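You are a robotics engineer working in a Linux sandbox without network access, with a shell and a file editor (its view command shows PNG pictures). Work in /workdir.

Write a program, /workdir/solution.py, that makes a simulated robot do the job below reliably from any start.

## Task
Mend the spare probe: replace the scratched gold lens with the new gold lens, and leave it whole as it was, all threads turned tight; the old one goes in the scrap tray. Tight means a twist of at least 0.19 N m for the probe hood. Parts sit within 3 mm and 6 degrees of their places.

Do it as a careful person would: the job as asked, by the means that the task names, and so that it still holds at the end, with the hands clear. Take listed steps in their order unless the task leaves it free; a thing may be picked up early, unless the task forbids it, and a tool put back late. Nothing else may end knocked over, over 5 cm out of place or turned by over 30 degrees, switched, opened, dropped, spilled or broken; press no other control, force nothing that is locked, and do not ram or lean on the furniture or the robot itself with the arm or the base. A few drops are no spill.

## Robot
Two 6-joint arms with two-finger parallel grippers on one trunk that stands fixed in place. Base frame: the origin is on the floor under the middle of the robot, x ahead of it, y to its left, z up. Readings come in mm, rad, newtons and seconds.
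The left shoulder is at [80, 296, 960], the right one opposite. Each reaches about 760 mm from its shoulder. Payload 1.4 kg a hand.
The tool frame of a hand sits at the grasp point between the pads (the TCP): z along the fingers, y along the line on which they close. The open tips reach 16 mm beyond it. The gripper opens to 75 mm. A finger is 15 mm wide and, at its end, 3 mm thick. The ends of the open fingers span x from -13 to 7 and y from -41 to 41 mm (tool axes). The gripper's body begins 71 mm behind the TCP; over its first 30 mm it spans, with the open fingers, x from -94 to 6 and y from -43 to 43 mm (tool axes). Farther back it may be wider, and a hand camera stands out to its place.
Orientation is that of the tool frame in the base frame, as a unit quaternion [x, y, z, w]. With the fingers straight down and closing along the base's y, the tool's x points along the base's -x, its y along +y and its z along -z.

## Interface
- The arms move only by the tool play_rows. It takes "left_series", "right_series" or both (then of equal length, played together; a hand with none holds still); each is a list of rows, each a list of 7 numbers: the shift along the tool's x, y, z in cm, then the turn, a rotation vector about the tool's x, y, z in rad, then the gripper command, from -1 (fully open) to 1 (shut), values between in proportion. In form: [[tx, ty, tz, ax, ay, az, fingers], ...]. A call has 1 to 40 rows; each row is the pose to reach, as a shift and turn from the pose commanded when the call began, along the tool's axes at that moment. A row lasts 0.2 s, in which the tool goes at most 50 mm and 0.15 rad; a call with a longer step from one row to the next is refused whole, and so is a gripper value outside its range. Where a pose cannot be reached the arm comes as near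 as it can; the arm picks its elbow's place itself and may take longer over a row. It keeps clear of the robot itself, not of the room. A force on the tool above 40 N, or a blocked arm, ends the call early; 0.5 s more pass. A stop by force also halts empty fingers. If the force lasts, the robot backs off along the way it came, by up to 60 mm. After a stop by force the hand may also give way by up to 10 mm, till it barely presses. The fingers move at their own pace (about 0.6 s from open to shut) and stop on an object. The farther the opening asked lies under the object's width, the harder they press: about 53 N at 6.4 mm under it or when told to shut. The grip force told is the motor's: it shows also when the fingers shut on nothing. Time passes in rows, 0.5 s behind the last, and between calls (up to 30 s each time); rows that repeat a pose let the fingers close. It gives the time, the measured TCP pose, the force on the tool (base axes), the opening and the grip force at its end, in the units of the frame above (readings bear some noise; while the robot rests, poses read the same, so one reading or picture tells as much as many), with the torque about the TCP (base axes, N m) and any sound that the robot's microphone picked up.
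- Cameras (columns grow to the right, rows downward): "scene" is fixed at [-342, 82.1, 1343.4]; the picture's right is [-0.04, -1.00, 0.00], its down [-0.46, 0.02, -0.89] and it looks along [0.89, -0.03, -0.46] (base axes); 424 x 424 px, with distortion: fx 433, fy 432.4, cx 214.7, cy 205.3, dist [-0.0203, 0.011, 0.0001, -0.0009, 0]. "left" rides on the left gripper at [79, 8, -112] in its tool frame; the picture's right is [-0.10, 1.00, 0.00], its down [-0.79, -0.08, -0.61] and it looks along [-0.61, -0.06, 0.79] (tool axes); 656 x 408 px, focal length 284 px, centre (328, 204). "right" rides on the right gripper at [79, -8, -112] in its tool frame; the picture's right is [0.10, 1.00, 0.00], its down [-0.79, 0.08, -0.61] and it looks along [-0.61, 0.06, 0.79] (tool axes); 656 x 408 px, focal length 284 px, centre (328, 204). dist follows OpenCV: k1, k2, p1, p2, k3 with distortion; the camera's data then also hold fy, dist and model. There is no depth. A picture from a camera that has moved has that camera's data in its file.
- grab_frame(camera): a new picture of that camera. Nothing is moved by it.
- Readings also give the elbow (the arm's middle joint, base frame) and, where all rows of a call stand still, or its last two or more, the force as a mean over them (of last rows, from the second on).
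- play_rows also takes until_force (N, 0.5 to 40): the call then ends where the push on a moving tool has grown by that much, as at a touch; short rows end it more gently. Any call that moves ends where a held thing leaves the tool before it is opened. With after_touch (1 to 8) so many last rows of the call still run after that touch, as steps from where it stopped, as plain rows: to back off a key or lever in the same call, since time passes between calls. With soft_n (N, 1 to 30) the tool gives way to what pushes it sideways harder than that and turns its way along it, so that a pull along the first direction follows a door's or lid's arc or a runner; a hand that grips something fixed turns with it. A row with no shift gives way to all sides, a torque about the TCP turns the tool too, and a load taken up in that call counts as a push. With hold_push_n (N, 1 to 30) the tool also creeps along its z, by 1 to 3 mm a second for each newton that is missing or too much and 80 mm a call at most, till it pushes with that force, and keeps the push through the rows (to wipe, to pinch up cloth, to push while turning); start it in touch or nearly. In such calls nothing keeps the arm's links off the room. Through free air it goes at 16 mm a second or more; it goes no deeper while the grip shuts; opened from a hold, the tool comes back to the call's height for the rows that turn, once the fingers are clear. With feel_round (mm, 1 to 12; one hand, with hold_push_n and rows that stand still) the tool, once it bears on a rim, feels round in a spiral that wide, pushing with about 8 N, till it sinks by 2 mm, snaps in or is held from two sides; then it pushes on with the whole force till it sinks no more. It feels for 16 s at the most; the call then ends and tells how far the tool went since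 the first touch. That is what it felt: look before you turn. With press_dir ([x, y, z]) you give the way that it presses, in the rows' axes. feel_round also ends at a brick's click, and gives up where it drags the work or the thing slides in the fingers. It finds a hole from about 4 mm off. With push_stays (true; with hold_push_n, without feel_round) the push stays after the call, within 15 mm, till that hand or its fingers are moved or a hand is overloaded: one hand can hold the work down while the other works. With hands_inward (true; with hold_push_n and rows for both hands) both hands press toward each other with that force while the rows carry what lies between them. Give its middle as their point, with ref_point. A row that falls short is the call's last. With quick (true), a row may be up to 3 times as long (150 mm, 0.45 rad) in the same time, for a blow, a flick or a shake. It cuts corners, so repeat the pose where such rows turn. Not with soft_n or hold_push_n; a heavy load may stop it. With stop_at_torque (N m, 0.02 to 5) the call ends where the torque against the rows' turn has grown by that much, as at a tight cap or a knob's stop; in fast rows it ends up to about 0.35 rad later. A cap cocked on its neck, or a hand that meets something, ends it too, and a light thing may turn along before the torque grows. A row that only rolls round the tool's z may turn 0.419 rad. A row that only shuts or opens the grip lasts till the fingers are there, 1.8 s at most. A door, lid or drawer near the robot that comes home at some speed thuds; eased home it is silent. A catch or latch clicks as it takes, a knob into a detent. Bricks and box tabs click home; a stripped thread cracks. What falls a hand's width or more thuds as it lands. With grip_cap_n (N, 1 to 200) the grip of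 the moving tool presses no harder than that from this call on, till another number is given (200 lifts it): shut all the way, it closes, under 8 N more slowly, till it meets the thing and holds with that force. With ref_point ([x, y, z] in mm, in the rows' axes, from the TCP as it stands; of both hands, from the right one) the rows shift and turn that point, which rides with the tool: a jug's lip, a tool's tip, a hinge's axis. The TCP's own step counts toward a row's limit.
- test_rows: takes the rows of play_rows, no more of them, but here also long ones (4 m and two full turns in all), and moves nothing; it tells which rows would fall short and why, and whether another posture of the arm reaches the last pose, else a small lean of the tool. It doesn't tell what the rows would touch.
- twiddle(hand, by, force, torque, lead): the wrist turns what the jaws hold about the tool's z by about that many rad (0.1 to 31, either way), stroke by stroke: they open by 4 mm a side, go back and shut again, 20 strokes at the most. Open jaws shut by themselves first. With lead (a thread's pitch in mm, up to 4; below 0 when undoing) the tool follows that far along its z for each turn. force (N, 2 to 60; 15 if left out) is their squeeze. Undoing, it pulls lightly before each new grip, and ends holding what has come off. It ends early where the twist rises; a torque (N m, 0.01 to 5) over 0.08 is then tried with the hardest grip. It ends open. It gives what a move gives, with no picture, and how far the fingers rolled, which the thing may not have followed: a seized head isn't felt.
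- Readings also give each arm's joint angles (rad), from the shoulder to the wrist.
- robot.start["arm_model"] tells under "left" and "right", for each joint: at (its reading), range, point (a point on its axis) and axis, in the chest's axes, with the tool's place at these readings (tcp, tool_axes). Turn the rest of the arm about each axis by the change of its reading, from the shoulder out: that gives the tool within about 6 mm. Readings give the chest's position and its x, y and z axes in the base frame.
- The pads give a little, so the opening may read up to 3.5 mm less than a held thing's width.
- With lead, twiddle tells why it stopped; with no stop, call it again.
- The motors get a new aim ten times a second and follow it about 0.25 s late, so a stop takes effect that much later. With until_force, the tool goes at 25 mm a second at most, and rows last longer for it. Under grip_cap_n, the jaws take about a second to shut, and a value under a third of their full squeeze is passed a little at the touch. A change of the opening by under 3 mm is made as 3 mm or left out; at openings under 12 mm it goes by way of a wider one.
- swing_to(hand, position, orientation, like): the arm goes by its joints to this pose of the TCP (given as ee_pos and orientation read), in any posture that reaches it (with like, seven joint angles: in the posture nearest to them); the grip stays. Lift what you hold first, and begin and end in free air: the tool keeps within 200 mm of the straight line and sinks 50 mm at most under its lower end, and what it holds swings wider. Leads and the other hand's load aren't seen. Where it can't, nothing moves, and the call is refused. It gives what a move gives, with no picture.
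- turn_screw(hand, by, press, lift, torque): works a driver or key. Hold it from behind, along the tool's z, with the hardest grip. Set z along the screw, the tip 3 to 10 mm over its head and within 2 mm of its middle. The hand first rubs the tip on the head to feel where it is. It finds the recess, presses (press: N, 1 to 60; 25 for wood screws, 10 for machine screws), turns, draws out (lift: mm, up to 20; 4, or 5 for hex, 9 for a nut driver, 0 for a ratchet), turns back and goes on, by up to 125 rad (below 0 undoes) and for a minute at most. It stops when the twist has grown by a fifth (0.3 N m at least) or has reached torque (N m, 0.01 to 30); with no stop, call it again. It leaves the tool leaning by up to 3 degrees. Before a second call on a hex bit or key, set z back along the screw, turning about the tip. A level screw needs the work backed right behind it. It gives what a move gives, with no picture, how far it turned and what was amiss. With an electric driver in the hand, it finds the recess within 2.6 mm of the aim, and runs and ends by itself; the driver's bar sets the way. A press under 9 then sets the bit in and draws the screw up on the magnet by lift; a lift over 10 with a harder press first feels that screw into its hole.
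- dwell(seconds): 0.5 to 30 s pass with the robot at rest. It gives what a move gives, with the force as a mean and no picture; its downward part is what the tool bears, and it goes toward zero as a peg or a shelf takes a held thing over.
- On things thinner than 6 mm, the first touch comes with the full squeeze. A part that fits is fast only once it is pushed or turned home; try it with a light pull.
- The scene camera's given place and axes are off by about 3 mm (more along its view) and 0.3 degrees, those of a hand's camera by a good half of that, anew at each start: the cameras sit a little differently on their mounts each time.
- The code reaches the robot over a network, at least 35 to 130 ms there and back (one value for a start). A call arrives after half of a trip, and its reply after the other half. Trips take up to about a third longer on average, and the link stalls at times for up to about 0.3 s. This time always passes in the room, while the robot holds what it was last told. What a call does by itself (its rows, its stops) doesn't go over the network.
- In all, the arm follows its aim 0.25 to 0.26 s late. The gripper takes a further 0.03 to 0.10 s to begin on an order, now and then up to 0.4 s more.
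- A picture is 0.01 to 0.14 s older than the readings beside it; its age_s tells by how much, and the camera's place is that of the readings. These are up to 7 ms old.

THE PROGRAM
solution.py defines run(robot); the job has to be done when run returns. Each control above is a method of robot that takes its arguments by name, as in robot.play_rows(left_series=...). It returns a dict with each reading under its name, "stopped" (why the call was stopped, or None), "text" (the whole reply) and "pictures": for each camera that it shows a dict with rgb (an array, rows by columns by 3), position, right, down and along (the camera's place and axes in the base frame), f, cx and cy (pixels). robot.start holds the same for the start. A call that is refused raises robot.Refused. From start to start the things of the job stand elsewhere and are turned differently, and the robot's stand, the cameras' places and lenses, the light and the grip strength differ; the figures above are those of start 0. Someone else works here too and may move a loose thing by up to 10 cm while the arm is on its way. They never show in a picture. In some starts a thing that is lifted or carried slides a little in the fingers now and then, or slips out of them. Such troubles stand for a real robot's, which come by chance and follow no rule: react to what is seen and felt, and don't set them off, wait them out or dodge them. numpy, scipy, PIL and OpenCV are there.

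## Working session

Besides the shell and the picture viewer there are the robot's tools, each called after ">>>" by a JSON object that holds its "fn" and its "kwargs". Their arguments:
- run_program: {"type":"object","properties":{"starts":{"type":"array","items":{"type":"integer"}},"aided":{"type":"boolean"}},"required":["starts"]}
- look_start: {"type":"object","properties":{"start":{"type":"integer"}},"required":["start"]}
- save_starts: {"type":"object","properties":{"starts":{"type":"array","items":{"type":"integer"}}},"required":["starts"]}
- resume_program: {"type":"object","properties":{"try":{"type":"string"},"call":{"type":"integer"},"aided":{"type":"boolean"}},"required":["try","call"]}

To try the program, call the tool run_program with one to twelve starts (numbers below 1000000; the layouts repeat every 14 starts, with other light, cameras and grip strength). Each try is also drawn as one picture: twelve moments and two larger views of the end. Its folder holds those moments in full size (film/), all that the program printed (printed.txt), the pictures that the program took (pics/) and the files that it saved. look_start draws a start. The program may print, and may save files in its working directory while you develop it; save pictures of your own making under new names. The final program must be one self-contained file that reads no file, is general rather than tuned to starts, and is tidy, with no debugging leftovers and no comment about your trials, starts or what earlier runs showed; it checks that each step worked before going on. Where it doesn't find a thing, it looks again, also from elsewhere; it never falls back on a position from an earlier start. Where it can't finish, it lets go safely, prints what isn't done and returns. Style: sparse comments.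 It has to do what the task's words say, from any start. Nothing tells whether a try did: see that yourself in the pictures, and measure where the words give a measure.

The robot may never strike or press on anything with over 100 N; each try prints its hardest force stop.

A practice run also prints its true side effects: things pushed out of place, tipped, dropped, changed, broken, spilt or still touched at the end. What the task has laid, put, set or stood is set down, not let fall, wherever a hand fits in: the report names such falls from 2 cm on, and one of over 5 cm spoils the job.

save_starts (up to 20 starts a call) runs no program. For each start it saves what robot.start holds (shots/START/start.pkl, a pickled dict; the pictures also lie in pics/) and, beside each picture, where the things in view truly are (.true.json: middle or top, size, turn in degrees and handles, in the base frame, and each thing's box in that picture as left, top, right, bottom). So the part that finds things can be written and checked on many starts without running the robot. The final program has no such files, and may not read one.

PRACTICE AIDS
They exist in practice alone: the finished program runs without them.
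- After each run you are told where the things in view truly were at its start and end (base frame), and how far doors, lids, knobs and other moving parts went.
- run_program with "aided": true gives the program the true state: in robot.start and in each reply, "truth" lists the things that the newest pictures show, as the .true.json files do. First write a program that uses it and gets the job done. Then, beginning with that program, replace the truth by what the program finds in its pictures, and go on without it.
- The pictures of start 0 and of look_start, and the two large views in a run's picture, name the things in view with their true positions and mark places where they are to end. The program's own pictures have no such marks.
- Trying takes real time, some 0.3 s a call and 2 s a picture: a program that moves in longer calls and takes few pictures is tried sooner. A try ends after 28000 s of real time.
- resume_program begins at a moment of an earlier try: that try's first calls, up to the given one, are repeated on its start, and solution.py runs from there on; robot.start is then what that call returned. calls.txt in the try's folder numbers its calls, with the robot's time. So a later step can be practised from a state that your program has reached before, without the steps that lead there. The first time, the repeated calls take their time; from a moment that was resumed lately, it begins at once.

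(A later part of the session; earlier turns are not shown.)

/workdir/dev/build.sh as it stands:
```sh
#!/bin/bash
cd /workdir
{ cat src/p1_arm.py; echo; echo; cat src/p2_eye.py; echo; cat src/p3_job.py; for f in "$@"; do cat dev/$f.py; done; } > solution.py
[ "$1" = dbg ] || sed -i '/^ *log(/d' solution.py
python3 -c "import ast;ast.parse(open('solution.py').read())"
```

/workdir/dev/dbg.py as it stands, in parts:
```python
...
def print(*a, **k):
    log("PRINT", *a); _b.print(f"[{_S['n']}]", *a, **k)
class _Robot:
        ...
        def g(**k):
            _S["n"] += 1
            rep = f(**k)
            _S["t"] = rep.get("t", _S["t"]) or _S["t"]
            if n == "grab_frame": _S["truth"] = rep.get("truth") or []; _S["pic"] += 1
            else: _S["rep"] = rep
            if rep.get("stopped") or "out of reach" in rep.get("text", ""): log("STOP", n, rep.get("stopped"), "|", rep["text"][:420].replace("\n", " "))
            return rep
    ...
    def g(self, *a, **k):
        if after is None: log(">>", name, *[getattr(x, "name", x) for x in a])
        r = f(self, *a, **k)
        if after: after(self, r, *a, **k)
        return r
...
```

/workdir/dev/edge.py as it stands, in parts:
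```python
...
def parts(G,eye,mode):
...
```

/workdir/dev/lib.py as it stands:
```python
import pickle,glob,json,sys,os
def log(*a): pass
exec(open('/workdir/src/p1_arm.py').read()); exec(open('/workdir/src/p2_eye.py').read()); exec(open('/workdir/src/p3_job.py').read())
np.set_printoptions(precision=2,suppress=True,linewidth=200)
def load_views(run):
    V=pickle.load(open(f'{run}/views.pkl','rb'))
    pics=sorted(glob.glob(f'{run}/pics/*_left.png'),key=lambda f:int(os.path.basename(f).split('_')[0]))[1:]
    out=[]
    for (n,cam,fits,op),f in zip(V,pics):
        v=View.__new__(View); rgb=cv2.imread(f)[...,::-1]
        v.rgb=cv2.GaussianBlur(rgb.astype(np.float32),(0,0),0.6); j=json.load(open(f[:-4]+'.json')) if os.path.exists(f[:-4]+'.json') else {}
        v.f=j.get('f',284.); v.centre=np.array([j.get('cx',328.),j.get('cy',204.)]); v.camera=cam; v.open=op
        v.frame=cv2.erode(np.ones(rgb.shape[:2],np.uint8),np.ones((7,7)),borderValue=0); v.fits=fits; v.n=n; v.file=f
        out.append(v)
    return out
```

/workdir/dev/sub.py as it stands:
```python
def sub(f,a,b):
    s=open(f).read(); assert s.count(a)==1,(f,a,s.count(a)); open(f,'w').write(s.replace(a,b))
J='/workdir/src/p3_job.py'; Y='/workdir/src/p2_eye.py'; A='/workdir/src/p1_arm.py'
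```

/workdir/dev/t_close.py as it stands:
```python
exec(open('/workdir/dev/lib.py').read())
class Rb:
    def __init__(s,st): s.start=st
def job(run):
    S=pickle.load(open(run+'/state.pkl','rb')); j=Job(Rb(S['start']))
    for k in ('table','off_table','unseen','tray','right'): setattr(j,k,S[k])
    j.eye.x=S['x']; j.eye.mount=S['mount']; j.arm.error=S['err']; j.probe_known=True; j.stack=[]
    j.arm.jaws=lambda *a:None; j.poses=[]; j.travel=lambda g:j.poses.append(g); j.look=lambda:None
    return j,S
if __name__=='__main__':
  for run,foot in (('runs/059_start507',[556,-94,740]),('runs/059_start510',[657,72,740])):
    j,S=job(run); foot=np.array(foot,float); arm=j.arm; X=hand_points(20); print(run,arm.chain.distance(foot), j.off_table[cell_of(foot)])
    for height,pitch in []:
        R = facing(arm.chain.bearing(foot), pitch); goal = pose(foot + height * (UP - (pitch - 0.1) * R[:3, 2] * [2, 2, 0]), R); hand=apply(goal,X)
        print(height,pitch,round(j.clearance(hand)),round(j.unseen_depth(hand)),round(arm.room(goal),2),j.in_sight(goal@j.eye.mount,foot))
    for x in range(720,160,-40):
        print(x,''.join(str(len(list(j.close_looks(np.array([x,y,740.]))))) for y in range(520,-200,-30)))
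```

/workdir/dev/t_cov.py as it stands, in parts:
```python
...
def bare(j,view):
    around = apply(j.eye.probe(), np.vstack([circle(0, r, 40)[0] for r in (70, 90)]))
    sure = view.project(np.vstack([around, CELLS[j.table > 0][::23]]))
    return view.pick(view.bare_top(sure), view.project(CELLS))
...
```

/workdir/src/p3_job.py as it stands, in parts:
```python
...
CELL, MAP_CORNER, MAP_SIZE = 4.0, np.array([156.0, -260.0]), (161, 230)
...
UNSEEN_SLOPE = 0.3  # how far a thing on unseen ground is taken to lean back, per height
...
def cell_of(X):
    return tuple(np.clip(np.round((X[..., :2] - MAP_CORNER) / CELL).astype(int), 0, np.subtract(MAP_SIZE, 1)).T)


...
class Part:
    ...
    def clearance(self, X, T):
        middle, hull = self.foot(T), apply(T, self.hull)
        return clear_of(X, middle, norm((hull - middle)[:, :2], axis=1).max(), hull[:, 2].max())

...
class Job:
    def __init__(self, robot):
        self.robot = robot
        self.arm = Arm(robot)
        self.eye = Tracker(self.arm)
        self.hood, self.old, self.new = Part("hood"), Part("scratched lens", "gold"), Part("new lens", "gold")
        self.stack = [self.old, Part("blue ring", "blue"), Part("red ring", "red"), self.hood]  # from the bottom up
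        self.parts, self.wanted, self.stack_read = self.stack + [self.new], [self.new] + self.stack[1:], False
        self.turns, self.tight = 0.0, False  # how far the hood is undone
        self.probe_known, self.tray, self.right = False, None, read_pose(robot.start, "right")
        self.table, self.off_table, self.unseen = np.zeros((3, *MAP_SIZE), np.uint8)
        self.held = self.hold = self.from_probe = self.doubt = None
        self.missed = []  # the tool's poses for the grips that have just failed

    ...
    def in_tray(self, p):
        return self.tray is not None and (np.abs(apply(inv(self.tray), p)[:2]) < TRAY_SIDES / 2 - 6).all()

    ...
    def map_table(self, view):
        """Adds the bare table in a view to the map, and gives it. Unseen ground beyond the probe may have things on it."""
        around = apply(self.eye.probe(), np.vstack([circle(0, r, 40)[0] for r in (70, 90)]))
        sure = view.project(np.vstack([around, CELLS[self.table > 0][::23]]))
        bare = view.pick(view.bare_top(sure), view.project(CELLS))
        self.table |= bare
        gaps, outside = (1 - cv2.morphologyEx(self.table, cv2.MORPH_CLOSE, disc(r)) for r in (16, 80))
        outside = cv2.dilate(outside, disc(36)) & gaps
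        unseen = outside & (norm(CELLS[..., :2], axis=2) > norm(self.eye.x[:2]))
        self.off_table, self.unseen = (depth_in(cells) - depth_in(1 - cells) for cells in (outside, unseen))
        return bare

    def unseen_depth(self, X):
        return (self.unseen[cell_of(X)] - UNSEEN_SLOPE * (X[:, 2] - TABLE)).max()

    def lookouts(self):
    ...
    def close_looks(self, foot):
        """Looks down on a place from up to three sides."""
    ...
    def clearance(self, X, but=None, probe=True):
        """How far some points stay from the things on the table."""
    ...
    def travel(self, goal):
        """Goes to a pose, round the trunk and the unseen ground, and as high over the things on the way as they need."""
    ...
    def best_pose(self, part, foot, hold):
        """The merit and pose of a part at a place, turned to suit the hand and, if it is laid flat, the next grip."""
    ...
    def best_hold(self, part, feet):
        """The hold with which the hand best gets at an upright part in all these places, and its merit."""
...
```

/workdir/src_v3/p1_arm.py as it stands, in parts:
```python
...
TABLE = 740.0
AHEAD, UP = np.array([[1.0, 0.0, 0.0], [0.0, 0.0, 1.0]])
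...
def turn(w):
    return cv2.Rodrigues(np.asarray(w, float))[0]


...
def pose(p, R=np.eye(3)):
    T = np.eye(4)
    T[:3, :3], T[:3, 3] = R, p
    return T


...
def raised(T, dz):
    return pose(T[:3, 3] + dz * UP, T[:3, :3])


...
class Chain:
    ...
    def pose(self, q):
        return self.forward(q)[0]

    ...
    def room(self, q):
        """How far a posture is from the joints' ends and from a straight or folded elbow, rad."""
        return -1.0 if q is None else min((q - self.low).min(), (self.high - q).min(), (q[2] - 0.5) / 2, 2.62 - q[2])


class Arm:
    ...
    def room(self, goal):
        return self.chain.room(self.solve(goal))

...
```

```bash
cd /workdir && sed -n 1,400p src/p2_eye.py
```

```text
# ---------------------------------------------------------------- shapes

def circle(z, r, n, at=(0, 0)):
    a = (np.arange(n) + 0.5) * 2 * np.pi / n
    return np.c_[at[0] + r * np.cos(a), at[1] + r * np.sin(a), np.full(n, z)], np.c_[-np.sin(a), np.cos(a), 0 * a]


def line(p, q, n):
    p, q = np.array(p, float), np.array(q, float)
    return np.linspace(p, q, n + 2)[1:-1], np.tile((q - p) / norm(q - p), (n, 1))


class Shape:
    """A turned part: solids (z0, z1, r0, r1), rims (z, r) and straight flanks (z0, z1, r)."""

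    def __init__(self, solids, rims=(), flanks=()):
        self.solids, self.rims, self.flanks = list(solids), list(rims), list(flanks)

    def put(self, other, z, seen=True):
        self.solids += [(a + z, b + z, r, s) for a, b, r, s in other.solids]
        if seen:
            self.rims += [(a + z, r) for a, r in other.rims]
            self.flanks += [(a + z, b + z, r) for a, b, r in other.flanks]
        return self

    def curves(self, eye):
        found = [circle(z, r, 48) for z, r in self.rims]
        for z0, z1, r in self.flanks:
            for side in (-1, 1):
                a = np.arctan2(eye[1], eye[0]) + side * np.arccos(min(0.99, r / norm(eye[:2])))
                x, y = r * np.cos(a), r * np.sin(a)
                found.append(line([x, y, z0], [x, y, z1], int((z1 - z0) / 3)))
        return found

    def edges(self, eye):
        """Points on the edges that are seen from the eye, and the edges' directions."""
        X, D = (np.vstack(part) for part in zip(*self.curves(eye)))
        rays = X[:, None] + ((eye - X) / norm(eye - X, axis=1, keepdims=True))[:, None] * np.geomspace(1, 160, 70)[:, None]
        r = norm(rays[..., :2], axis=2) - np.where(norm(X[:, :2], axis=1, keepdims=True) > 28, 1.2, -0.15)
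        seen = np.ones(len(X), bool)
        for z0, z1, r0, r1 in self.solids:
            seen &= ~(r < np.interp(rays[..., 2], [z0 + 0.1, z1 - 0.1], [r0, r1], left=-9, right=-9)).any(1)
        return X[seen], D[seen]

    def hull(self):
        return np.vstack([circle(z, r, 24)[0] for z0, z1, r0, r1 in self.solids for z, r in ((z0, r0), (z1, r1))])


PLATE, PLATE_TOP = np.array([44.3, 34.4]), 6.7
SCREWS = np.array([[1, 1], [-1, 1], [-1, -1], [1, -1]]) * [36.15, 26.1]
SEAT, RING_STEP, SPIGOT = 74.7, 15.0, 6.0
HOOD_TOP, HOOD_HEIGHT, THREAD = 129.4, 64.8, 4.0

RING = Shape([(-15, 0, 15, 15), (-21, -15, 11, 11)], [(-0.2, 15), (-0.2, 11.3), (-15, 15)], [(-15, 0, 15)])
HOOD = Shape([(-64.8, -7.15, 22.2, 22.2), (-7.15, 0, 22.2, 14.1)],
             [(0, 8.68), (0, 14.1), (-7.15, 22.2), (-64.8, 22.2)], [(-64.8, -48, 22.2)])
TOPPLED_RING = Shape([], [(-15, 11), (-21, 11), (-21, 8.5)], [(-21, -15, 11)]).put(RING, 0)
TOPPLED_HOOD = Shape([], [(-64.8, 18), (-42.4, 22.2), (-19.3, 22.2)], [(-48, -7.15, 22.2)]).put(HOOD, 0)


class Probe(Shape):
    """The probe's fixed body, in a frame on the table under its axis."""

    def __init__(self, rings=0):
        super().__init__([(PLATE_TOP, 21.15, 26.85, 26.85), (21.15, 67, 20.75, 20.75), (67, SEAT, 20.75, 16.5)],
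                         [(21.15, 26.85), (21.15, 20.75)], [(21.15, 64, 20.75)])
        if rings:
            top = SEAT + rings * RING_STEP
            self.solids += [(SEAT, top, 15, 15)]
            self.rims += [(SEAT + k * RING_STEP, 15) for k in range(rings)] + [(top - 0.2, 15), (top - 0.2, 11.3)]
            self.flanks += [(SEAT, top, 15)]

    def curves(self, eye):
        found = super().curves(eye)
        corners = np.c_[np.sign(SCREWS) * PLATE, np.full(4, PLATE_TOP)]
        for k, screw in enumerate(SCREWS):
            found.append(line(corners[k], corners[k - 1], 12))
            X, D = circle(PLATE_TOP, 3.3, 20, screw)
            X[(X[:, :2] - screw) @ (eye[:2] - screw) < 0, 2] += 4.6
            found.append((X, D))
        return found


# ---------------------------------------------------------------- pictures

FINGER = [(5, -1, 17), (-11, -1, 17), (5, 4.5, 17), (-11, 4.5, 17), (7, -1, -71), (-70, -1, -71),
          (7, 24, -71), (-70, 24, -71), (7, 14, -30)]
HAND = [(x, y, z) for x in (7, -94) for y in (-62, 62) for z in (-66, -90)]
# lowest and highest hue, least saturation
COLOURS = {"gold": (33, 80, 0.25), "orange": (8, 32, 0.5), "red": (315, 370, 0.3), "blue": (208, 240, 0.52)}


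class View:
    """A picture of the hand camera, and where that camera was."""

    def __init__(self, picture, arm):
        self.rgb = cv2.GaussianBlur(picture["rgb"].astype(np.float32), (0, 0), 0.6)
        self.f, self.centre = picture["f"], np.array([picture["cx"], picture["cy"]])
        axes = Rotation.from_matrix(np.c_[picture["right"], picture["down"], picture["along"]]).as_matrix()
        self.camera = pose(picture["position"], axes)
        self.q, self.mount = arm.q, inv(arm.reading) @ self.camera
        self.frame = cv2.erode(np.ones(self.rgb.shape[:2], np.uint8), np.ones((7, 7)), borderValue=0)
        self.open = self.frame.copy()
        for side in (-1, 1):
            self.cover(apply(arm.reading, np.add(FINGER, [0, arm.width / 2, 0]) * [1, side, 1]))
        self.cover(apply(arm.reading, HAND))

    def project(self, X):
        Y = apply(inv(self.camera), X)
        return self.centre + self.f * Y[..., :2] / np.maximum(Y[..., 2:], 5)

    def on_level(self, u, z):
        ray = np.c_[(np.reshape(u, (-1, 2)) - self.centre) / self.f, np.ones(np.size(u) // 2)] @ self.camera[:3, :3].T
        return self.camera[:3, 3] + ray * (z - self.camera[2, 3]) / np.minimum(ray[:, 2:], -0.02)

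    def cover(self, X):
        hull = cv2.convexHull(np.round(self.project(X)).astype(np.int32))
        cv2.fillConvexPoly(self.open, hull, 0)
        cv2.polylines(self.open, [hull], True, 0, 5)

    def pick(self, image, u):
        """An image's values at some points; 0 outside it."""
        x, y = np.moveaxis(np.round(u).astype(int), -1, 0)
        inside = (x >= 0) & (x < image.shape[1]) & (y >= 0) & (y < image.shape[0])
        return image[y * inside, x * inside] * inside

    def outline(self, shape, T):
        X, D = shape.edges(apply(inv(T), self.camera[:3, 3]))
        u = self.project(apply(T, X))
        along = self.project(apply(T, X + 0.1 * D)) - u
        along /= norm(along, axis=1)[:, None] + 1e-9
        seen = self.pick(self.open, u) > 0
        return X[seen], u[seen], along[seen] @ [[0, 1], [-1, 0]]

    def nearest_edges(self, u, normal, reach):
        d = np.arange(-reach - 1, reach + 1.01, 0.5)
        profile = 0
        for k in (-1, 0, 1):
            m = (u[:, None] + d[:, None] * normal[:, None] + k * normal[:, None, ::-1] * [1, -1]).astype(np.float32)
            profile = profile + cv2.remap(self.rgb, m[..., 0], m[..., 1], cv2.INTER_CUBIC) / 3
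        slope = norm(profile[:, 2:] - profile[:, :-2], axis=2)
        left, middle, right = slope[:, :-2], slope[:, 1:-1], slope[:, 2:]
        merit = ((middle >= right) & (middle > left)) * np.minimum(middle, 30) * np.exp(-1.4 * (d[2:-2] / reach) ** 2)
        best = np.arange(len(u)), merit.argmax(1)
        a, b, c = left[best], middle[best], right[best]
        offset = d[2:-2][best[1]] + 0.25 * np.clip((a - c) / np.minimum(a - 2 * b + c, -1e-6), -1, 1)
        return u + offset[:, None] * normal, np.clip((b - 2.5) / 8, 0, 1) * (merit[best] > 0)

    def best_shift(self, shape, T, reach):
        """The shift across the view, within about that reach, at which a shape's edges match best."""
        _, u, normal = self.outline(shape, T)
        scale = apply(inv(self.camera), apply(T, shape.hull().mean(0)))[2] / self.f
        reach = int(np.clip(reach / scale, 6, 40))
        pad = ((reach, reach), (reach, reach), (0, 0))
        smooth = cv2.GaussianBlur(self.rgb, (0, 0), 0.8)
        gx, gy = (np.pad(cv2.Sobel(smooth, -1, *d) / 8 * self.open[..., None], pad) for d in ((1, 0), (0, 1)))
        match = np.zeros((2 * reach + 1, 2 * reach + 1))
        for (x, y), (nx, ny) in zip(np.round(u).astype(int), normal):
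            box = np.s_[y:y + 2 * reach + 1, x:x + 2 * reach + 1]
            across, along = norm(gx[box] * nx + gy[box] * ny, axis=2), norm(gx[box] * ny - gy[box] * nx, axis=2)
            match += (across - along) / (across + along + 4)
        y, x = np.unravel_index(match.argmax(), match.shape)
        return self.camera[:3, :2] @ [x - reach, y - reach] * scale

    def refine(self, shape, T, spread, d):
        prior, score = inv(spread), 0.0
        information = prior
        for reach in (6, 4, 3, 2, 2):
            X, u, normal = self.outline(shape, nudged(T, d))
            if len(X) < 30:
                return 0.0, d, spread
            edge, strength = self.nearest_edges(u, normal, reach)

            def misses(d):
                return ((self.project(apply(nudged(T, d), X)) - edge) * normal).sum(1)

            r = misses(d)
            J = np.transpose([(misses(d + e) - r) / e.sum() for e in np.diag([1e-2] * 3 + [1e-4] * 3)])
            for k in range(5):
                weight = strength / (1 + (r / (reach / 5 * (1 + 2 * (k == 0)))) ** 2) / 0.7 ** 2
                information = prior + J.T * weight @ J
                d = d - np.linalg.solve(information, prior @ d + J.T @ (weight * r))
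                r = misses(d)
            score = np.mean((np.abs(r) < 0.7) & (strength > 0.1))
        return score, d, inv(information)

    def fit(self, shape, T, spread, reach):
        """Fits a shape's edges near pose T. Gives the share that match, the correction and its spread."""
        best = self.refine(shape, T, spread, np.zeros(6))
        if best[0] < 0.75:
            shift = self.best_shift(shape, T, reach)
            for depth in (0, -4, 4):
                start = np.r_[shift + depth * (T[:3, 3] - self.camera[:3, 3]) / norm(T[:3, 3] - self.camera[:3, 3]), 0, 0, 0]
                best = max(best, self.refine(shape, T, spread, start), key=lambda fit: fit[0])
        return best

    def support(self, shape, T):
        """How much of a shape's outline lies on edges and how much is in view; points that crowd together count less."""
        _, u, normal = self.outline(shape, T)
        if len(u) == 0:
            return np.zeros(2)
        edge, strength = self.nearest_edges(u, normal, 2)
        weight = 1 / (norm(u[:, None] - u, axis=2) < 4).sum(1)
        return np.array([weight @ ((norm(edge - u, axis=1) < 0.7) & (strength > 0.1)), weight.sum()])

    def dark_spots(self):
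        """The middles of round dark spots, and their radii in pixels."""
        grey = self.rgb[..., 1]
        around = cv2.morphologyEx(grey, cv2.MORPH_CLOSE, np.ones((45, 45)))
        dark = ((grey < 0.5 * around) & (self.open > 0)).astype(np.uint8)
        spots = []
        for contour in cv2.findContours(dark, cv2.RETR_LIST, cv2.CHAIN_APPROX_NONE)[0]:
            if len(contour) >= 6:
                (x, y), (a, b), _ = cv2.fitEllipse(contour)
                if 2 < max(a, b) < 70 and min(a, b) > 0.35 * max(a, b) and cv2.contourArea(contour) > 0.6 * a * b:
                    spots.append((x, y, (max(a, b) + 1) / 2))
        return np.reshape(spots, (-1, 3))

    def spots_of(self, spots, z, radius):
        """Where the dark spots of about that radius lie on a level."""
        X = self.on_level(spots[:, :2], z)
        size = spots[:, 2] * apply(inv(self.camera), X)[:, 2] / self.f / radius
        return X[(size > 0.7) & (size < 1.45)]

    def tint(self, u):
        """Where the picture is even, and how much less blue it is than most of the even ones among these points."""
        light = np.log(cv2.GaussianBlur(self.rgb, (0, 0), 1.5) + 4)
        slope = np.hypot(cv2.Sobel(light, -1, 1, 0), cv2.Sobel(light, -1, 0, 1)).max(2) / 8
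        blue = cv2.GaussianBlur(light[..., 2] - light[..., 0], (0, 0), 1.5)
        even = ((slope < 0.028) & (self.open > 0)).astype(np.uint8)
        u = u[self.pick(even, u) > 0]
        return even, (np.percentile(self.pick(blue, u), 65) if len(u) >= 10 else np.inf) - blue

    def bare_top(self, u):
        """The even, bluish region on which most of these points lie."""
        even, tint = self.tint(u)
        even &= np.abs(tint) < 0.09
        labels = cv2.connectedComponents(cv2.morphologyEx(even, cv2.MORPH_OPEN, np.ones((3, 3))), connectivity=4)[1]
        votes = np.bincount(self.pick(labels, u))
        return np.isin(labels, 1 + np.flatnonzero(votes[1:] >= 6)).astype(np.uint8)

    def silver(self, u):
        """What is grey beside the bluish table on which these points lie."""
        tint = self.tint(u)[1]
        return cv2.morphologyEx(self.open & (tint > 0.11) & (tint < 0.42), cv2.MORPH_OPEN, np.ones((7, 7)))

    def colour(self, name):
        hue, saturation, value = cv2.split(cv2.cvtColor(cv2.GaussianBlur(self.rgb, (0, 0), 0.8) / 255, cv2.COLOR_RGB2HSV))
        low, high, least = COLOURS[name]
        return (((hue - low) % 360 < high - low) & (saturation > least) & (value > 0.08) & (self.open > 0)).astype(np.uint8)

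    def share(self, name, X):
        """How much of the outline round some points has a colour."""
        inside = self.painted(self.project(X))
        return cv2.countNonZero(inside & self.colour(name)) / max(1, cv2.countNonZero(inside))

    def painted(self, u):
        hull = cv2.convexHull(np.round(8 * u).astype(np.int32))
        return cv2.fillConvexPoly(np.zeros_like(self.open), hull, 1, shift=3) & self.open

    def blobs(self, mask, z, least, most):
        """Where the patches of a mask with a radius between two bounds lie on a level."""
        found = []
        for patch in patches(mask, 25):
            middle, radius = cv2.minEnclosingCircle(patch)
            X = self.on_level(middle, z)[0]
            if least < radius * apply(inv(self.camera), X)[2] / self.f < most:
                found.append(X)
        return found

    def fit_box(self, patch, corners):
        """Fits the outline of a box on the table to a patch. Gives their overlap and the box's pose."""
        def placed(x):
            return pose([x[0], x[1], TABLE], turn(UP * x[2] / 50))

        def overlap(x):
            box = self.painted(self.project(apply(placed(x), corners)))
            return cv2.countNonZero(box & seen) / max(1, cv2.countNonZero(box | seen))

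        seen, best = self.painted(patch), (0.0, None)
        middle = self.on_level(np.argwhere(seen).mean(0)[::-1], TABLE + corners[:, 2].mean())[0, :2]
        for yaw in np.arange(4) * np.pi / 4:
            x, step = np.r_[middle, 50 * yaw], 12.0
            while step > 0.7:
                trial = max((x + step * e for e in np.vstack([np.zeros(3), np.eye(3), -np.eye(3)])), key=overlap)
                x, step = trial, step / 2 if (trial == x).all() else step
            best = max(best, (overlap(x), placed(x)), key=lambda fit: fit[0])
        return best


def patches(mask, least):
    """The outlines of a mask's patches, largest first."""
    mask = cv2.morphologyEx(mask, cv2.MORPH_CLOSE, np.ones((3, 3)))
    hulls = [cv2.convexHull(c) for c in cv2.findContours(mask, cv2.RETR_EXTERNAL, cv2.CHAIN_APPROX_SIMPLE)[0]]
    return sorted((h[:, 0] for h in hulls if cv2.contourArea(h) > least), key=cv2.contourArea, reverse=True)


def spread_of(shift, degrees, axes=np.eye(3)):
    A = np.kron(np.eye(2), axes)
    return A @ np.diag(np.r_[shift, np.radians(degrees)] ** 2) @ A.T


class Tracker:
    """A Kalman filter for the probe's place, the joints' offsets and play, and the camera's seat."""

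    OFFSET, PLAY, SEATING = np.s_[3:9], np.s_[9:15], np.s_[15:]
    SLACK = np.array([3, 1, 1.5, 2, 3, 3]) / 1000
    FIRST_GUESS = np.r_[0, 0, 0, np.array([0, -10, 15, -10, 0, 0]) / 1000, np.zeros(12)]
    FIRST_SPREAD = np.diag(np.r_[60, 60, 0.3, np.array([15, 20, 25, 45, 35, 40]) / 1000, SLACK, 2, 2, 2.5, [0.004] * 3] ** 2)

    def __init__(self, arm):
        self.arm, self.q, self.mount = arm, arm.q, None
        self.x, self.spread = self.FIRST_GUESS, self.FIRST_SPREAD
        arm.error = self.x[self.OFFSET]

    def probe(self, x=None):
        x = self.x if x is None else x
        return pose([x[0], x[1], TABLE], turn(UP * x[2]))

    def camera(self, x=None):
        x = self.x if x is None else x
        return self.arm.chain.pose(self.arm.q + x[self.OFFSET] + x[self.PLAY]) @ self.seat(x)

    def seat(self, x=None):
        return nudged(self.mount, (self.x if x is None else x)[self.SEATING])

    def look(self):
        view = View(self.arm.robot.grab_frame(camera="left")["pictures"]["left"], self.arm)
        self.mount = view.mount if self.mount is None else self.mount
        moved, self.q = np.abs(self.arm.q - self.q), self.arm.q
        keep, noise = np.ones(21), np.zeros(21)
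        keep[self.PLAY] = np.exp(-moved / 0.008)
        noise[self.PLAY] = self.SLACK ** 2 * (1.05 - keep[self.PLAY] ** 2)
        noise[self.OFFSET] = (np.array([1, 8, 8, 10, 2, 1]) / 1000 * moved[:4].max()) ** 2
        self.x, self.spread = self.x * keep, self.spread * np.outer(keep, keep) + np.diag(noise)
        self.arm.error = self.x[self.OFFSET] + self.x[self.PLAY]
        view.camera = self.camera()
        return view

    def recall(self, view):
        """An earlier view, with its camera placed by what is known now."""
        view.camera = self.arm.chain.pose(view.q + self.x[self.OFFSET]) @ self.seat()
        return view

    def measure(self, view, shape, reach=10):
        """Fits the probe in a view; gives the share of edges that match, and the filter's new state."""
        x = self.x.copy()
        T = self.probe(x)
        J = np.transpose([gap(view.camera @ inv(self.camera(x + e)) @ self.probe(x + e), T) / 1e-5 for e in np.eye(21) * 1e-5])
        before = J @ self.spread @ J.T
        score, d, after = view.fit(shape, T, before, reach)
        gain = self.spread @ J.T @ inv(before)
        seen = inv(view.camera) @ nudged(T, d)
        for _ in range(3):
            x += gain @ gap(view.camera @ seen, view.camera @ inv(self.camera(x)) @ self.probe(x))
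        return score, x, self.spread - gain @ (before - after) @ gain.T

    def accept(self, view, x, spread):
        self.x, self.spread = x, (spread + spread.T) / 2
        self.arm.error = x[self.OFFSET] + x[self.PLAY]
        view.camera = self.camera()

    def find_probe(self, view):
        """Looks for the hood's hole above two of the plate's screws."""
        spots, tried, best = view.dark_spots(), [], (0.6,)
        screws = view.spots_of(spots, TABLE + 9, 3.7)[:, :2]
        for hole in view.spots_of(spots, TABLE + HOOD_TOP, 8.7)[:, :2]:
            near = screws[norm(screws - hole, axis=1) < 75]
            for (a, b), (m, n) in itertools.product(itertools.combinations(near, 2), itertools.permutations(SCREWS, 2)):
                yaw = np.arctan2(*(b - a)[::-1]) - np.arctan2(*(n - m)[::-1])
                middle = (a + b) / 2 - turn(UP * yaw)[:2, :2] @ (m + n) / 2
                place = np.r_[middle, (yaw + np.pi / 2) % np.pi - np.pi / 2]
                if abs(norm(b - a) / norm(n - m) - 1) > 0.12 or norm(middle - hole) > 22:
                    continue
                if any(norm((place - old) * [1, 1, 50]) < 8 for old in tried):
                    continue
                tried.append(place)
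                tilt = np.r_[(hole - middle) / HOOD_TOP @ [[0, 1], [-1, 0]], 0]
                shape = Probe().put(HOOD, HOOD_TOP)
                score, d, _ = view.refine(shape, self.probe(place), spread_of([20] * 3, [5] * 3), np.r_[0, 0, 0, tilt])
                if score > best[0] and norm(d[3:5]) < 0.15 and norm(d[:3]) < 35:
                    best = score, place, inv(view.camera) @ nudged(self.probe(place), d)
        if len(best) == 1:
            return False
        x, self.spread = np.r_[best[1], self.FIRST_GUESS[3:]], self.FIRST_SPREAD
        for _ in range(4):
            T = inv(self.camera(x)) @ self.probe(x)
            J = np.transpose([gap(inv(self.camera(x + e)) @ self.probe(x + e), T) / 1e-5 for e in np.eye(21) * 1e-5])
            x += self.spread @ J.T @ np.linalg.solve(J @ self.spread @ J.T, gap(best[2], T))
        self.accept(view, x, self.spread)
        self.accept(view, *self.measure(view, Probe().put(HOOD, HOOD_TOP))[1:])
        return True
```

```bash
cd /workdir && cat > dev/t_travel.py <<'E'
exec(open('/workdir/dev/t_close.py').read().split("if __name__")[0])
j,S=job('runs/059_start510'); del j.travel
j.stack=[j.old,j.parts[1],j.parts[2],j.hood]
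j.eye.x=j.eye.x.copy(); j.eye.x[:3]=[515.5,174.8,0.7]; j.tray=pose([522,-41,740],turn(UP*1.2)); j.unseen=j.unseen*0-100
arm=j.arm; arm.error=np.array([-4,-7.8,5.7,-2,52,-113])/1000; arm.width=56
arm.q=np.array([0.04,0.14,1.58,1.27,1.52,0.12])
j.new.at=pose([568.1,95.3,758])
foot=j.new.foot(j.new.at); m,hold=j.best_hold(j.new,[foot,np.array([497,60,740.])]); T=j.best_pose(j.new,foot,hold)[1]
goal=raised(T@inv(hold),37.5); print(m,goal[:3,3],goal[:3,2],arm.room(goal))
def follow(path):
    for T in path: print(T[:3,3].round(),T[:3,2],round(arm.room(T),2))
arm.follow=follow; arm.move=lambda *a:None; arm.settle=lambda *a:None
j.travel(goal)
E
python3 dev/t_travel.py
```

```text
5.026100242022661 [562.44  92.89 801.09] [ 0.31  0.13 -0.94] 0.1047946482159322
[371. 284. 997.] [ 0.16  0.   -0.99] 0.28
[383. 279. 994.] [ 0.16  0.01 -0.99] 0.29
[394. 274. 989.] [ 0.17  0.02 -0.99] 0.3
[406. 268. 985.] [ 0.17  0.02 -0.98] 0.31
[417. 262. 979.] [ 0.18  0.03 -0.98] 0.32
[427. 255. 974.] [ 0.18  0.04 -0.98] 0.33
[438. 248. 968.] [ 0.19  0.05 -0.98] 0.34
[448. 241. 961.] [ 0.19  0.05 -0.98] 0.35
[458. 234. 955.] [ 0.2   0.06 -0.98] 0.36
[468. 226. 947.] [ 0.2   0.06 -0.98] 0.37
[477. 218. 940.] [ 0.21  0.07 -0.97] 0.35
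[486. 210. 932.] [ 0.22  0.08 -0.97] 0.33
[495. 202. 924.] [ 0.22  0.08 -0.97] 0.31
[503. 194. 915.] [ 0.23  0.09 -0.97] 0.3
[511. 185. 906.] [ 0.24  0.09 -0.97] 0.28
[518. 176. 901.] [ 0.24  0.1  -0.96] 0.25
[525. 167. 901.] [ 0.25  0.1  -0.96] 0.22
[531. 158. 899.] [ 0.26  0.11 -0.96] 0.18
[537. 149. 901.] [ 0.27  0.11 -0.96] 0.14
[543. 140. 901.] [ 0.27  0.12 -0.95] 0.09
[548. 130. 901.] [ 0.28  0.12 -0.95] 0.03
[552. 121. 898.] [ 0.29  0.12 -0.95] -0.03
[556. 112. 895.] [ 0.3   0.13 -0.95] -1.0
[560. 102. 888.] [ 0.31  0.13 -0.94] -1.0
[562.  93. 874.] [ 0.31  0.13 -0.94] -1.0
```

```bash
cd /workdir && python3 dev/t_close.py > /tmp/before.txt; cp -r src src_ctx12a; python3 - <<'E'
exec(open('dev/sub.py').read())
sub(J,"self.table, self.off_table, self.unseen = np.zeros((3, *MAP_SIZE), np.uint8)","self.table, self.span, self.off_table, self.unseen = np.zeros((4, *MAP_SIZE), np.uint8)")
sub(J,"""        self.table |= bare
""","""        self.table |= bare
        if bare.any():
            cv2.fillConvexPoly(self.span, cv2.convexHull(cv2.findNonZero(self.table)), 1)
""")
sub(J,"""        return (self.unseen[cell_of(X)] - UNSEEN_SLOPE * (X[:, 2] - TABLE)).max()
""","""        \"\"\"How far some points reach into what may lean back on the table, or rise beside it as a wall.\"\"\"
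        return (self.unseen[cell_of(X)] - UNSEEN_SLOPE * self.span[cell_of(X)] * (X[:, 2] - TABLE)).max()
""")
s=open('dev/t_close.py').read()
s=s.replace("    j.eye.x=S['x'];","    cv2.fillConvexPoly(j.span, cv2.convexHull(cv2.findNonZero(j.table)), 1)\n    j.eye.x=S['x'];")
open('dev/t_close.py','w').write(s)
s=open('dev/moved.py').read(); print('span' in s)
E
python3 dev/t_close.py > /tmp/after.txt; paste /tmp/before.txt /tmp/after.txt | cut -c1-120; cat > /tmp/tb.py <<'E'
exec(open('/workdir/dev/t_close.py').read().split("if __name__")[0])
for run in ('runs/059_start507','runs/059_start510'):
    j,S=job(run)
    for x in range(720,160,-40):
        print(x,''.join('#' if j.off_table[cell_of(np.array([x,y,740.]))]<-14 else '.' for y in range(520,-200,-30)))
E
python3 /tmp/tb.py
```

```text
False
runs/059_start507 633.2879597781723 14.3876	runs/059_start507 633.2879597781723 14.3876
720 000000000000111111111110	720 000000000000111111111100
680 000000000001222221111110	680 000000000001222221111110
640 000000000112222222211111	640 000000000112222222211111
600 000000000222222222221111	600 000000000222222222211111
560 000000022222222233223111	560 000000022222222233222111
520 000002222222333333333222	520 000001112222233333333222
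480 000022222212333333333222	480 000011122212133333333222
440 000222222333323333333322	440 000011112233223333333222
400 001112233333333333333322	400 000011112233333333333222
360 011222333333333333333222	360 000111111233333333333222
320 012211333333333333333222	320 001111112233333333333222
280 021112333333333333333222	280 001111113333333333333222
240 111122222233333322222222	240 000111122233333322222222
200 111112212211122222222222	200 001001002211122222222222
runs/059_start510 638.9629175468635 -51.950394	runs/059_start510 638.9629175468635 -51.950394
720 000000000122221111111110	720 000000000122221111111110
680 110000012222222221111111	680 000000012222222221111111
640 110000122222222221111111	640 000000122222222221111111
600 000002222211233223321211	600 000002222211233223321211
560 210122222223222333332111	560 000022222223222333332111
520 122323222333323333332221	520 001222222333323333332221
480 332232233333333333332222	480 221222233333333333332222
440 333323333333333333332222	440 011122333333333333332222
400 333333333333333333332222	400 011113333333333333332222
360 223333333333333333332222	360 111112333333333333332222
320 223333333333333333333222	320 111211333333333333333222
280 223333333333333333333222	280 111112333333333333333222
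240 123332222233333322222222	240 111112222233333322222222
200 111111212211122222222222	200 111110212211122222222222
720 ...............#........
680 ...............##.......
640 ...............####.....
600 ...............#####....
560 ..............######....
520 ............###########.
480 ............###########.
440 .........#.###########..
400 ........############....
360 .......############.....
320 .............#####......
280 ...............#........
240 ........................
200 ........................
720 ...............###......
680 ..............#####.....
640 .............#######....
600 ............##########..
560 ..........###########.#.
520 .........###########....
480 #.......###########.....
440 ##.....############.....
400 ####.#############......
360 .....############.......
320 ..........#####.........
280 ........................
240 ........................
200 ........................
```

```bash
cd /workdir && cp src_ctx12a/p3_job.py src/p3_job.py; python3 - <<'E'
exec(open('dev/sub.py').read())
sub(J,"""        return (self.unseen[cell_of(X)] - UNSEEN_SLOPE * (X[:, 2] - TABLE)).max()
""","""        \"\"\"How far some points reach into what may stand on unseen ground: a thing that leans back or, far out, a wall.\"\"\"
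        near = norm(X[:, :2] - self.arm.chain.point[0, :2], axis=1) < 600
        return (self.unseen[cell_of(X)] - near * UNSEEN_SLOPE * (X[:, 2] - TABLE)).max()
""")
s=open('dev/t_close.py').read()
s=s.replace("    cv2.fillConvexPoly(j.span, cv2.convexHull(cv2.findNonZero(j.table)), 1)\n","")
open('dev/t_close.py','w').write(s)
E
cat > /tmp/tb.py <<'E'
exec(open('/workdir/dev/t_close.py').read().split("if __name__")[0])
for run in ('runs/059_start507','runs/059_start510'):
    j,S=job(run); j.loose=lambda but=None:[]
    for x in range(740,460,-20):
        r=[];g=[]
        for y in range(240,-220,-20):
            f=np.array([x,y,740.])
            if j.off_table[cell_of(f)]<-12 and j.clearance(f[None])>15 and not j.in_tray(f):
                r.append(str(len(list(j.close_looks(f))))); m=j.best_hold(j.new,[f])[0]; g.append('-' if m<-6 else 'o' if m<0 else str(min(9,int(m))))
            else: r.append('.'); g.append('.')
        print(x,''.join(r),''.join(g))
E
python3 /tmp/tb.py > /tmp/after.txt; cp src/p3_job.py /tmp/new.py; cp src_ctx12a/p3_job.py src/p3_job.py; python3 /tmp/tb.py > /tmp/before.txt; cp /tmp/new.py src/p3_job.py; paste /tmp/before.txt /tmp/after.txt
```

```text
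740 ........1.............. ........-..............	740 ........0.............. ........-..............
720 ........11............. ........--.............	720 ........11............. ........--.............
700 ........211............ ........0o-............	700 ........111............ ........0o-............
680 ........2222........... ........641o...........	680 ........2111........... ........64oo...........
660 ........22222.......... ........65795..........	660 ........22111.......... ........65655..........
640 ........222222......... ........689987.........	640 ........222111......... ........655782.........
620 .........222211........ .........999996........	620 .........222111........ .........669990........
600 ........22222221....... ........99999985.......	600 ........22221111....... ........9999993o.......
580 .......222222222....... .......999999997.......	580 .......222222221....... .......999999853.......
560 ......222233322........ ......999932089........	560 ......222233322........ ......999932048........
540 .....323.......3....... .....687.......9.......	540 .....323.......3....... .....676.......8.......
520 .....333.......33222... .....895.......49999...	520 .....333.......33222... .....895.......28996...
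500 ......33.......332222.. ......64.......599999..	500 ......33.......332222.. ......64.......199866..
480 .......3.......33322... .......5.......69999...	480 .......3.......33322... .......5.......49998...
740 ........111............ ........---............	740 ........111............ ........---............
720 ........1111........... ........----...........	720 ........1111........... ........----...........
700 ........21111.......... ........22---..........	700 ........21111.......... ........oo---..........
680 .......2222111......... .......76754o-.........	680 .......2221111......... .......11554o-.........
660 ......222221111........ ......99999684o........	660 ......222221111........ ......59999684o........
640 .....22222211111....... .....9999999995o.......	640 .....22222211111....... .....9999999995o.......
620 .....222222231112...... .....29999979877o......	620 .....222222221112...... .....59999979877o......
600 ....23333223332212..... ....77699994365750.....	600 ....23223223332212..... ....3289999436553o.....
580 ..1..3333333...21112... ..1..8979994...o162o...	580 ..1..3333333...21112... ..1..3879994...o03o-...
560 .22...223333.....2.1... .22...89994o.....1.2...	560 .22...223333.....2.1... .22...89994o.....o.o...
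540 32.....2333............ 22.....999o............	540 32.....2333............ 22.....999o............
520 3......3333............ 5......9985............	520 3......3333............ 5......9985............
500 ......33333............ ......36999............	500 ......33333............ ......36999............
480 3.....333333........... 9.....899997...........	480 3.....333333........... 9.....899997...........
```

```bash
cd /workdir && dev/build.sh dbg moved && echo ok
```

```text
ok
```

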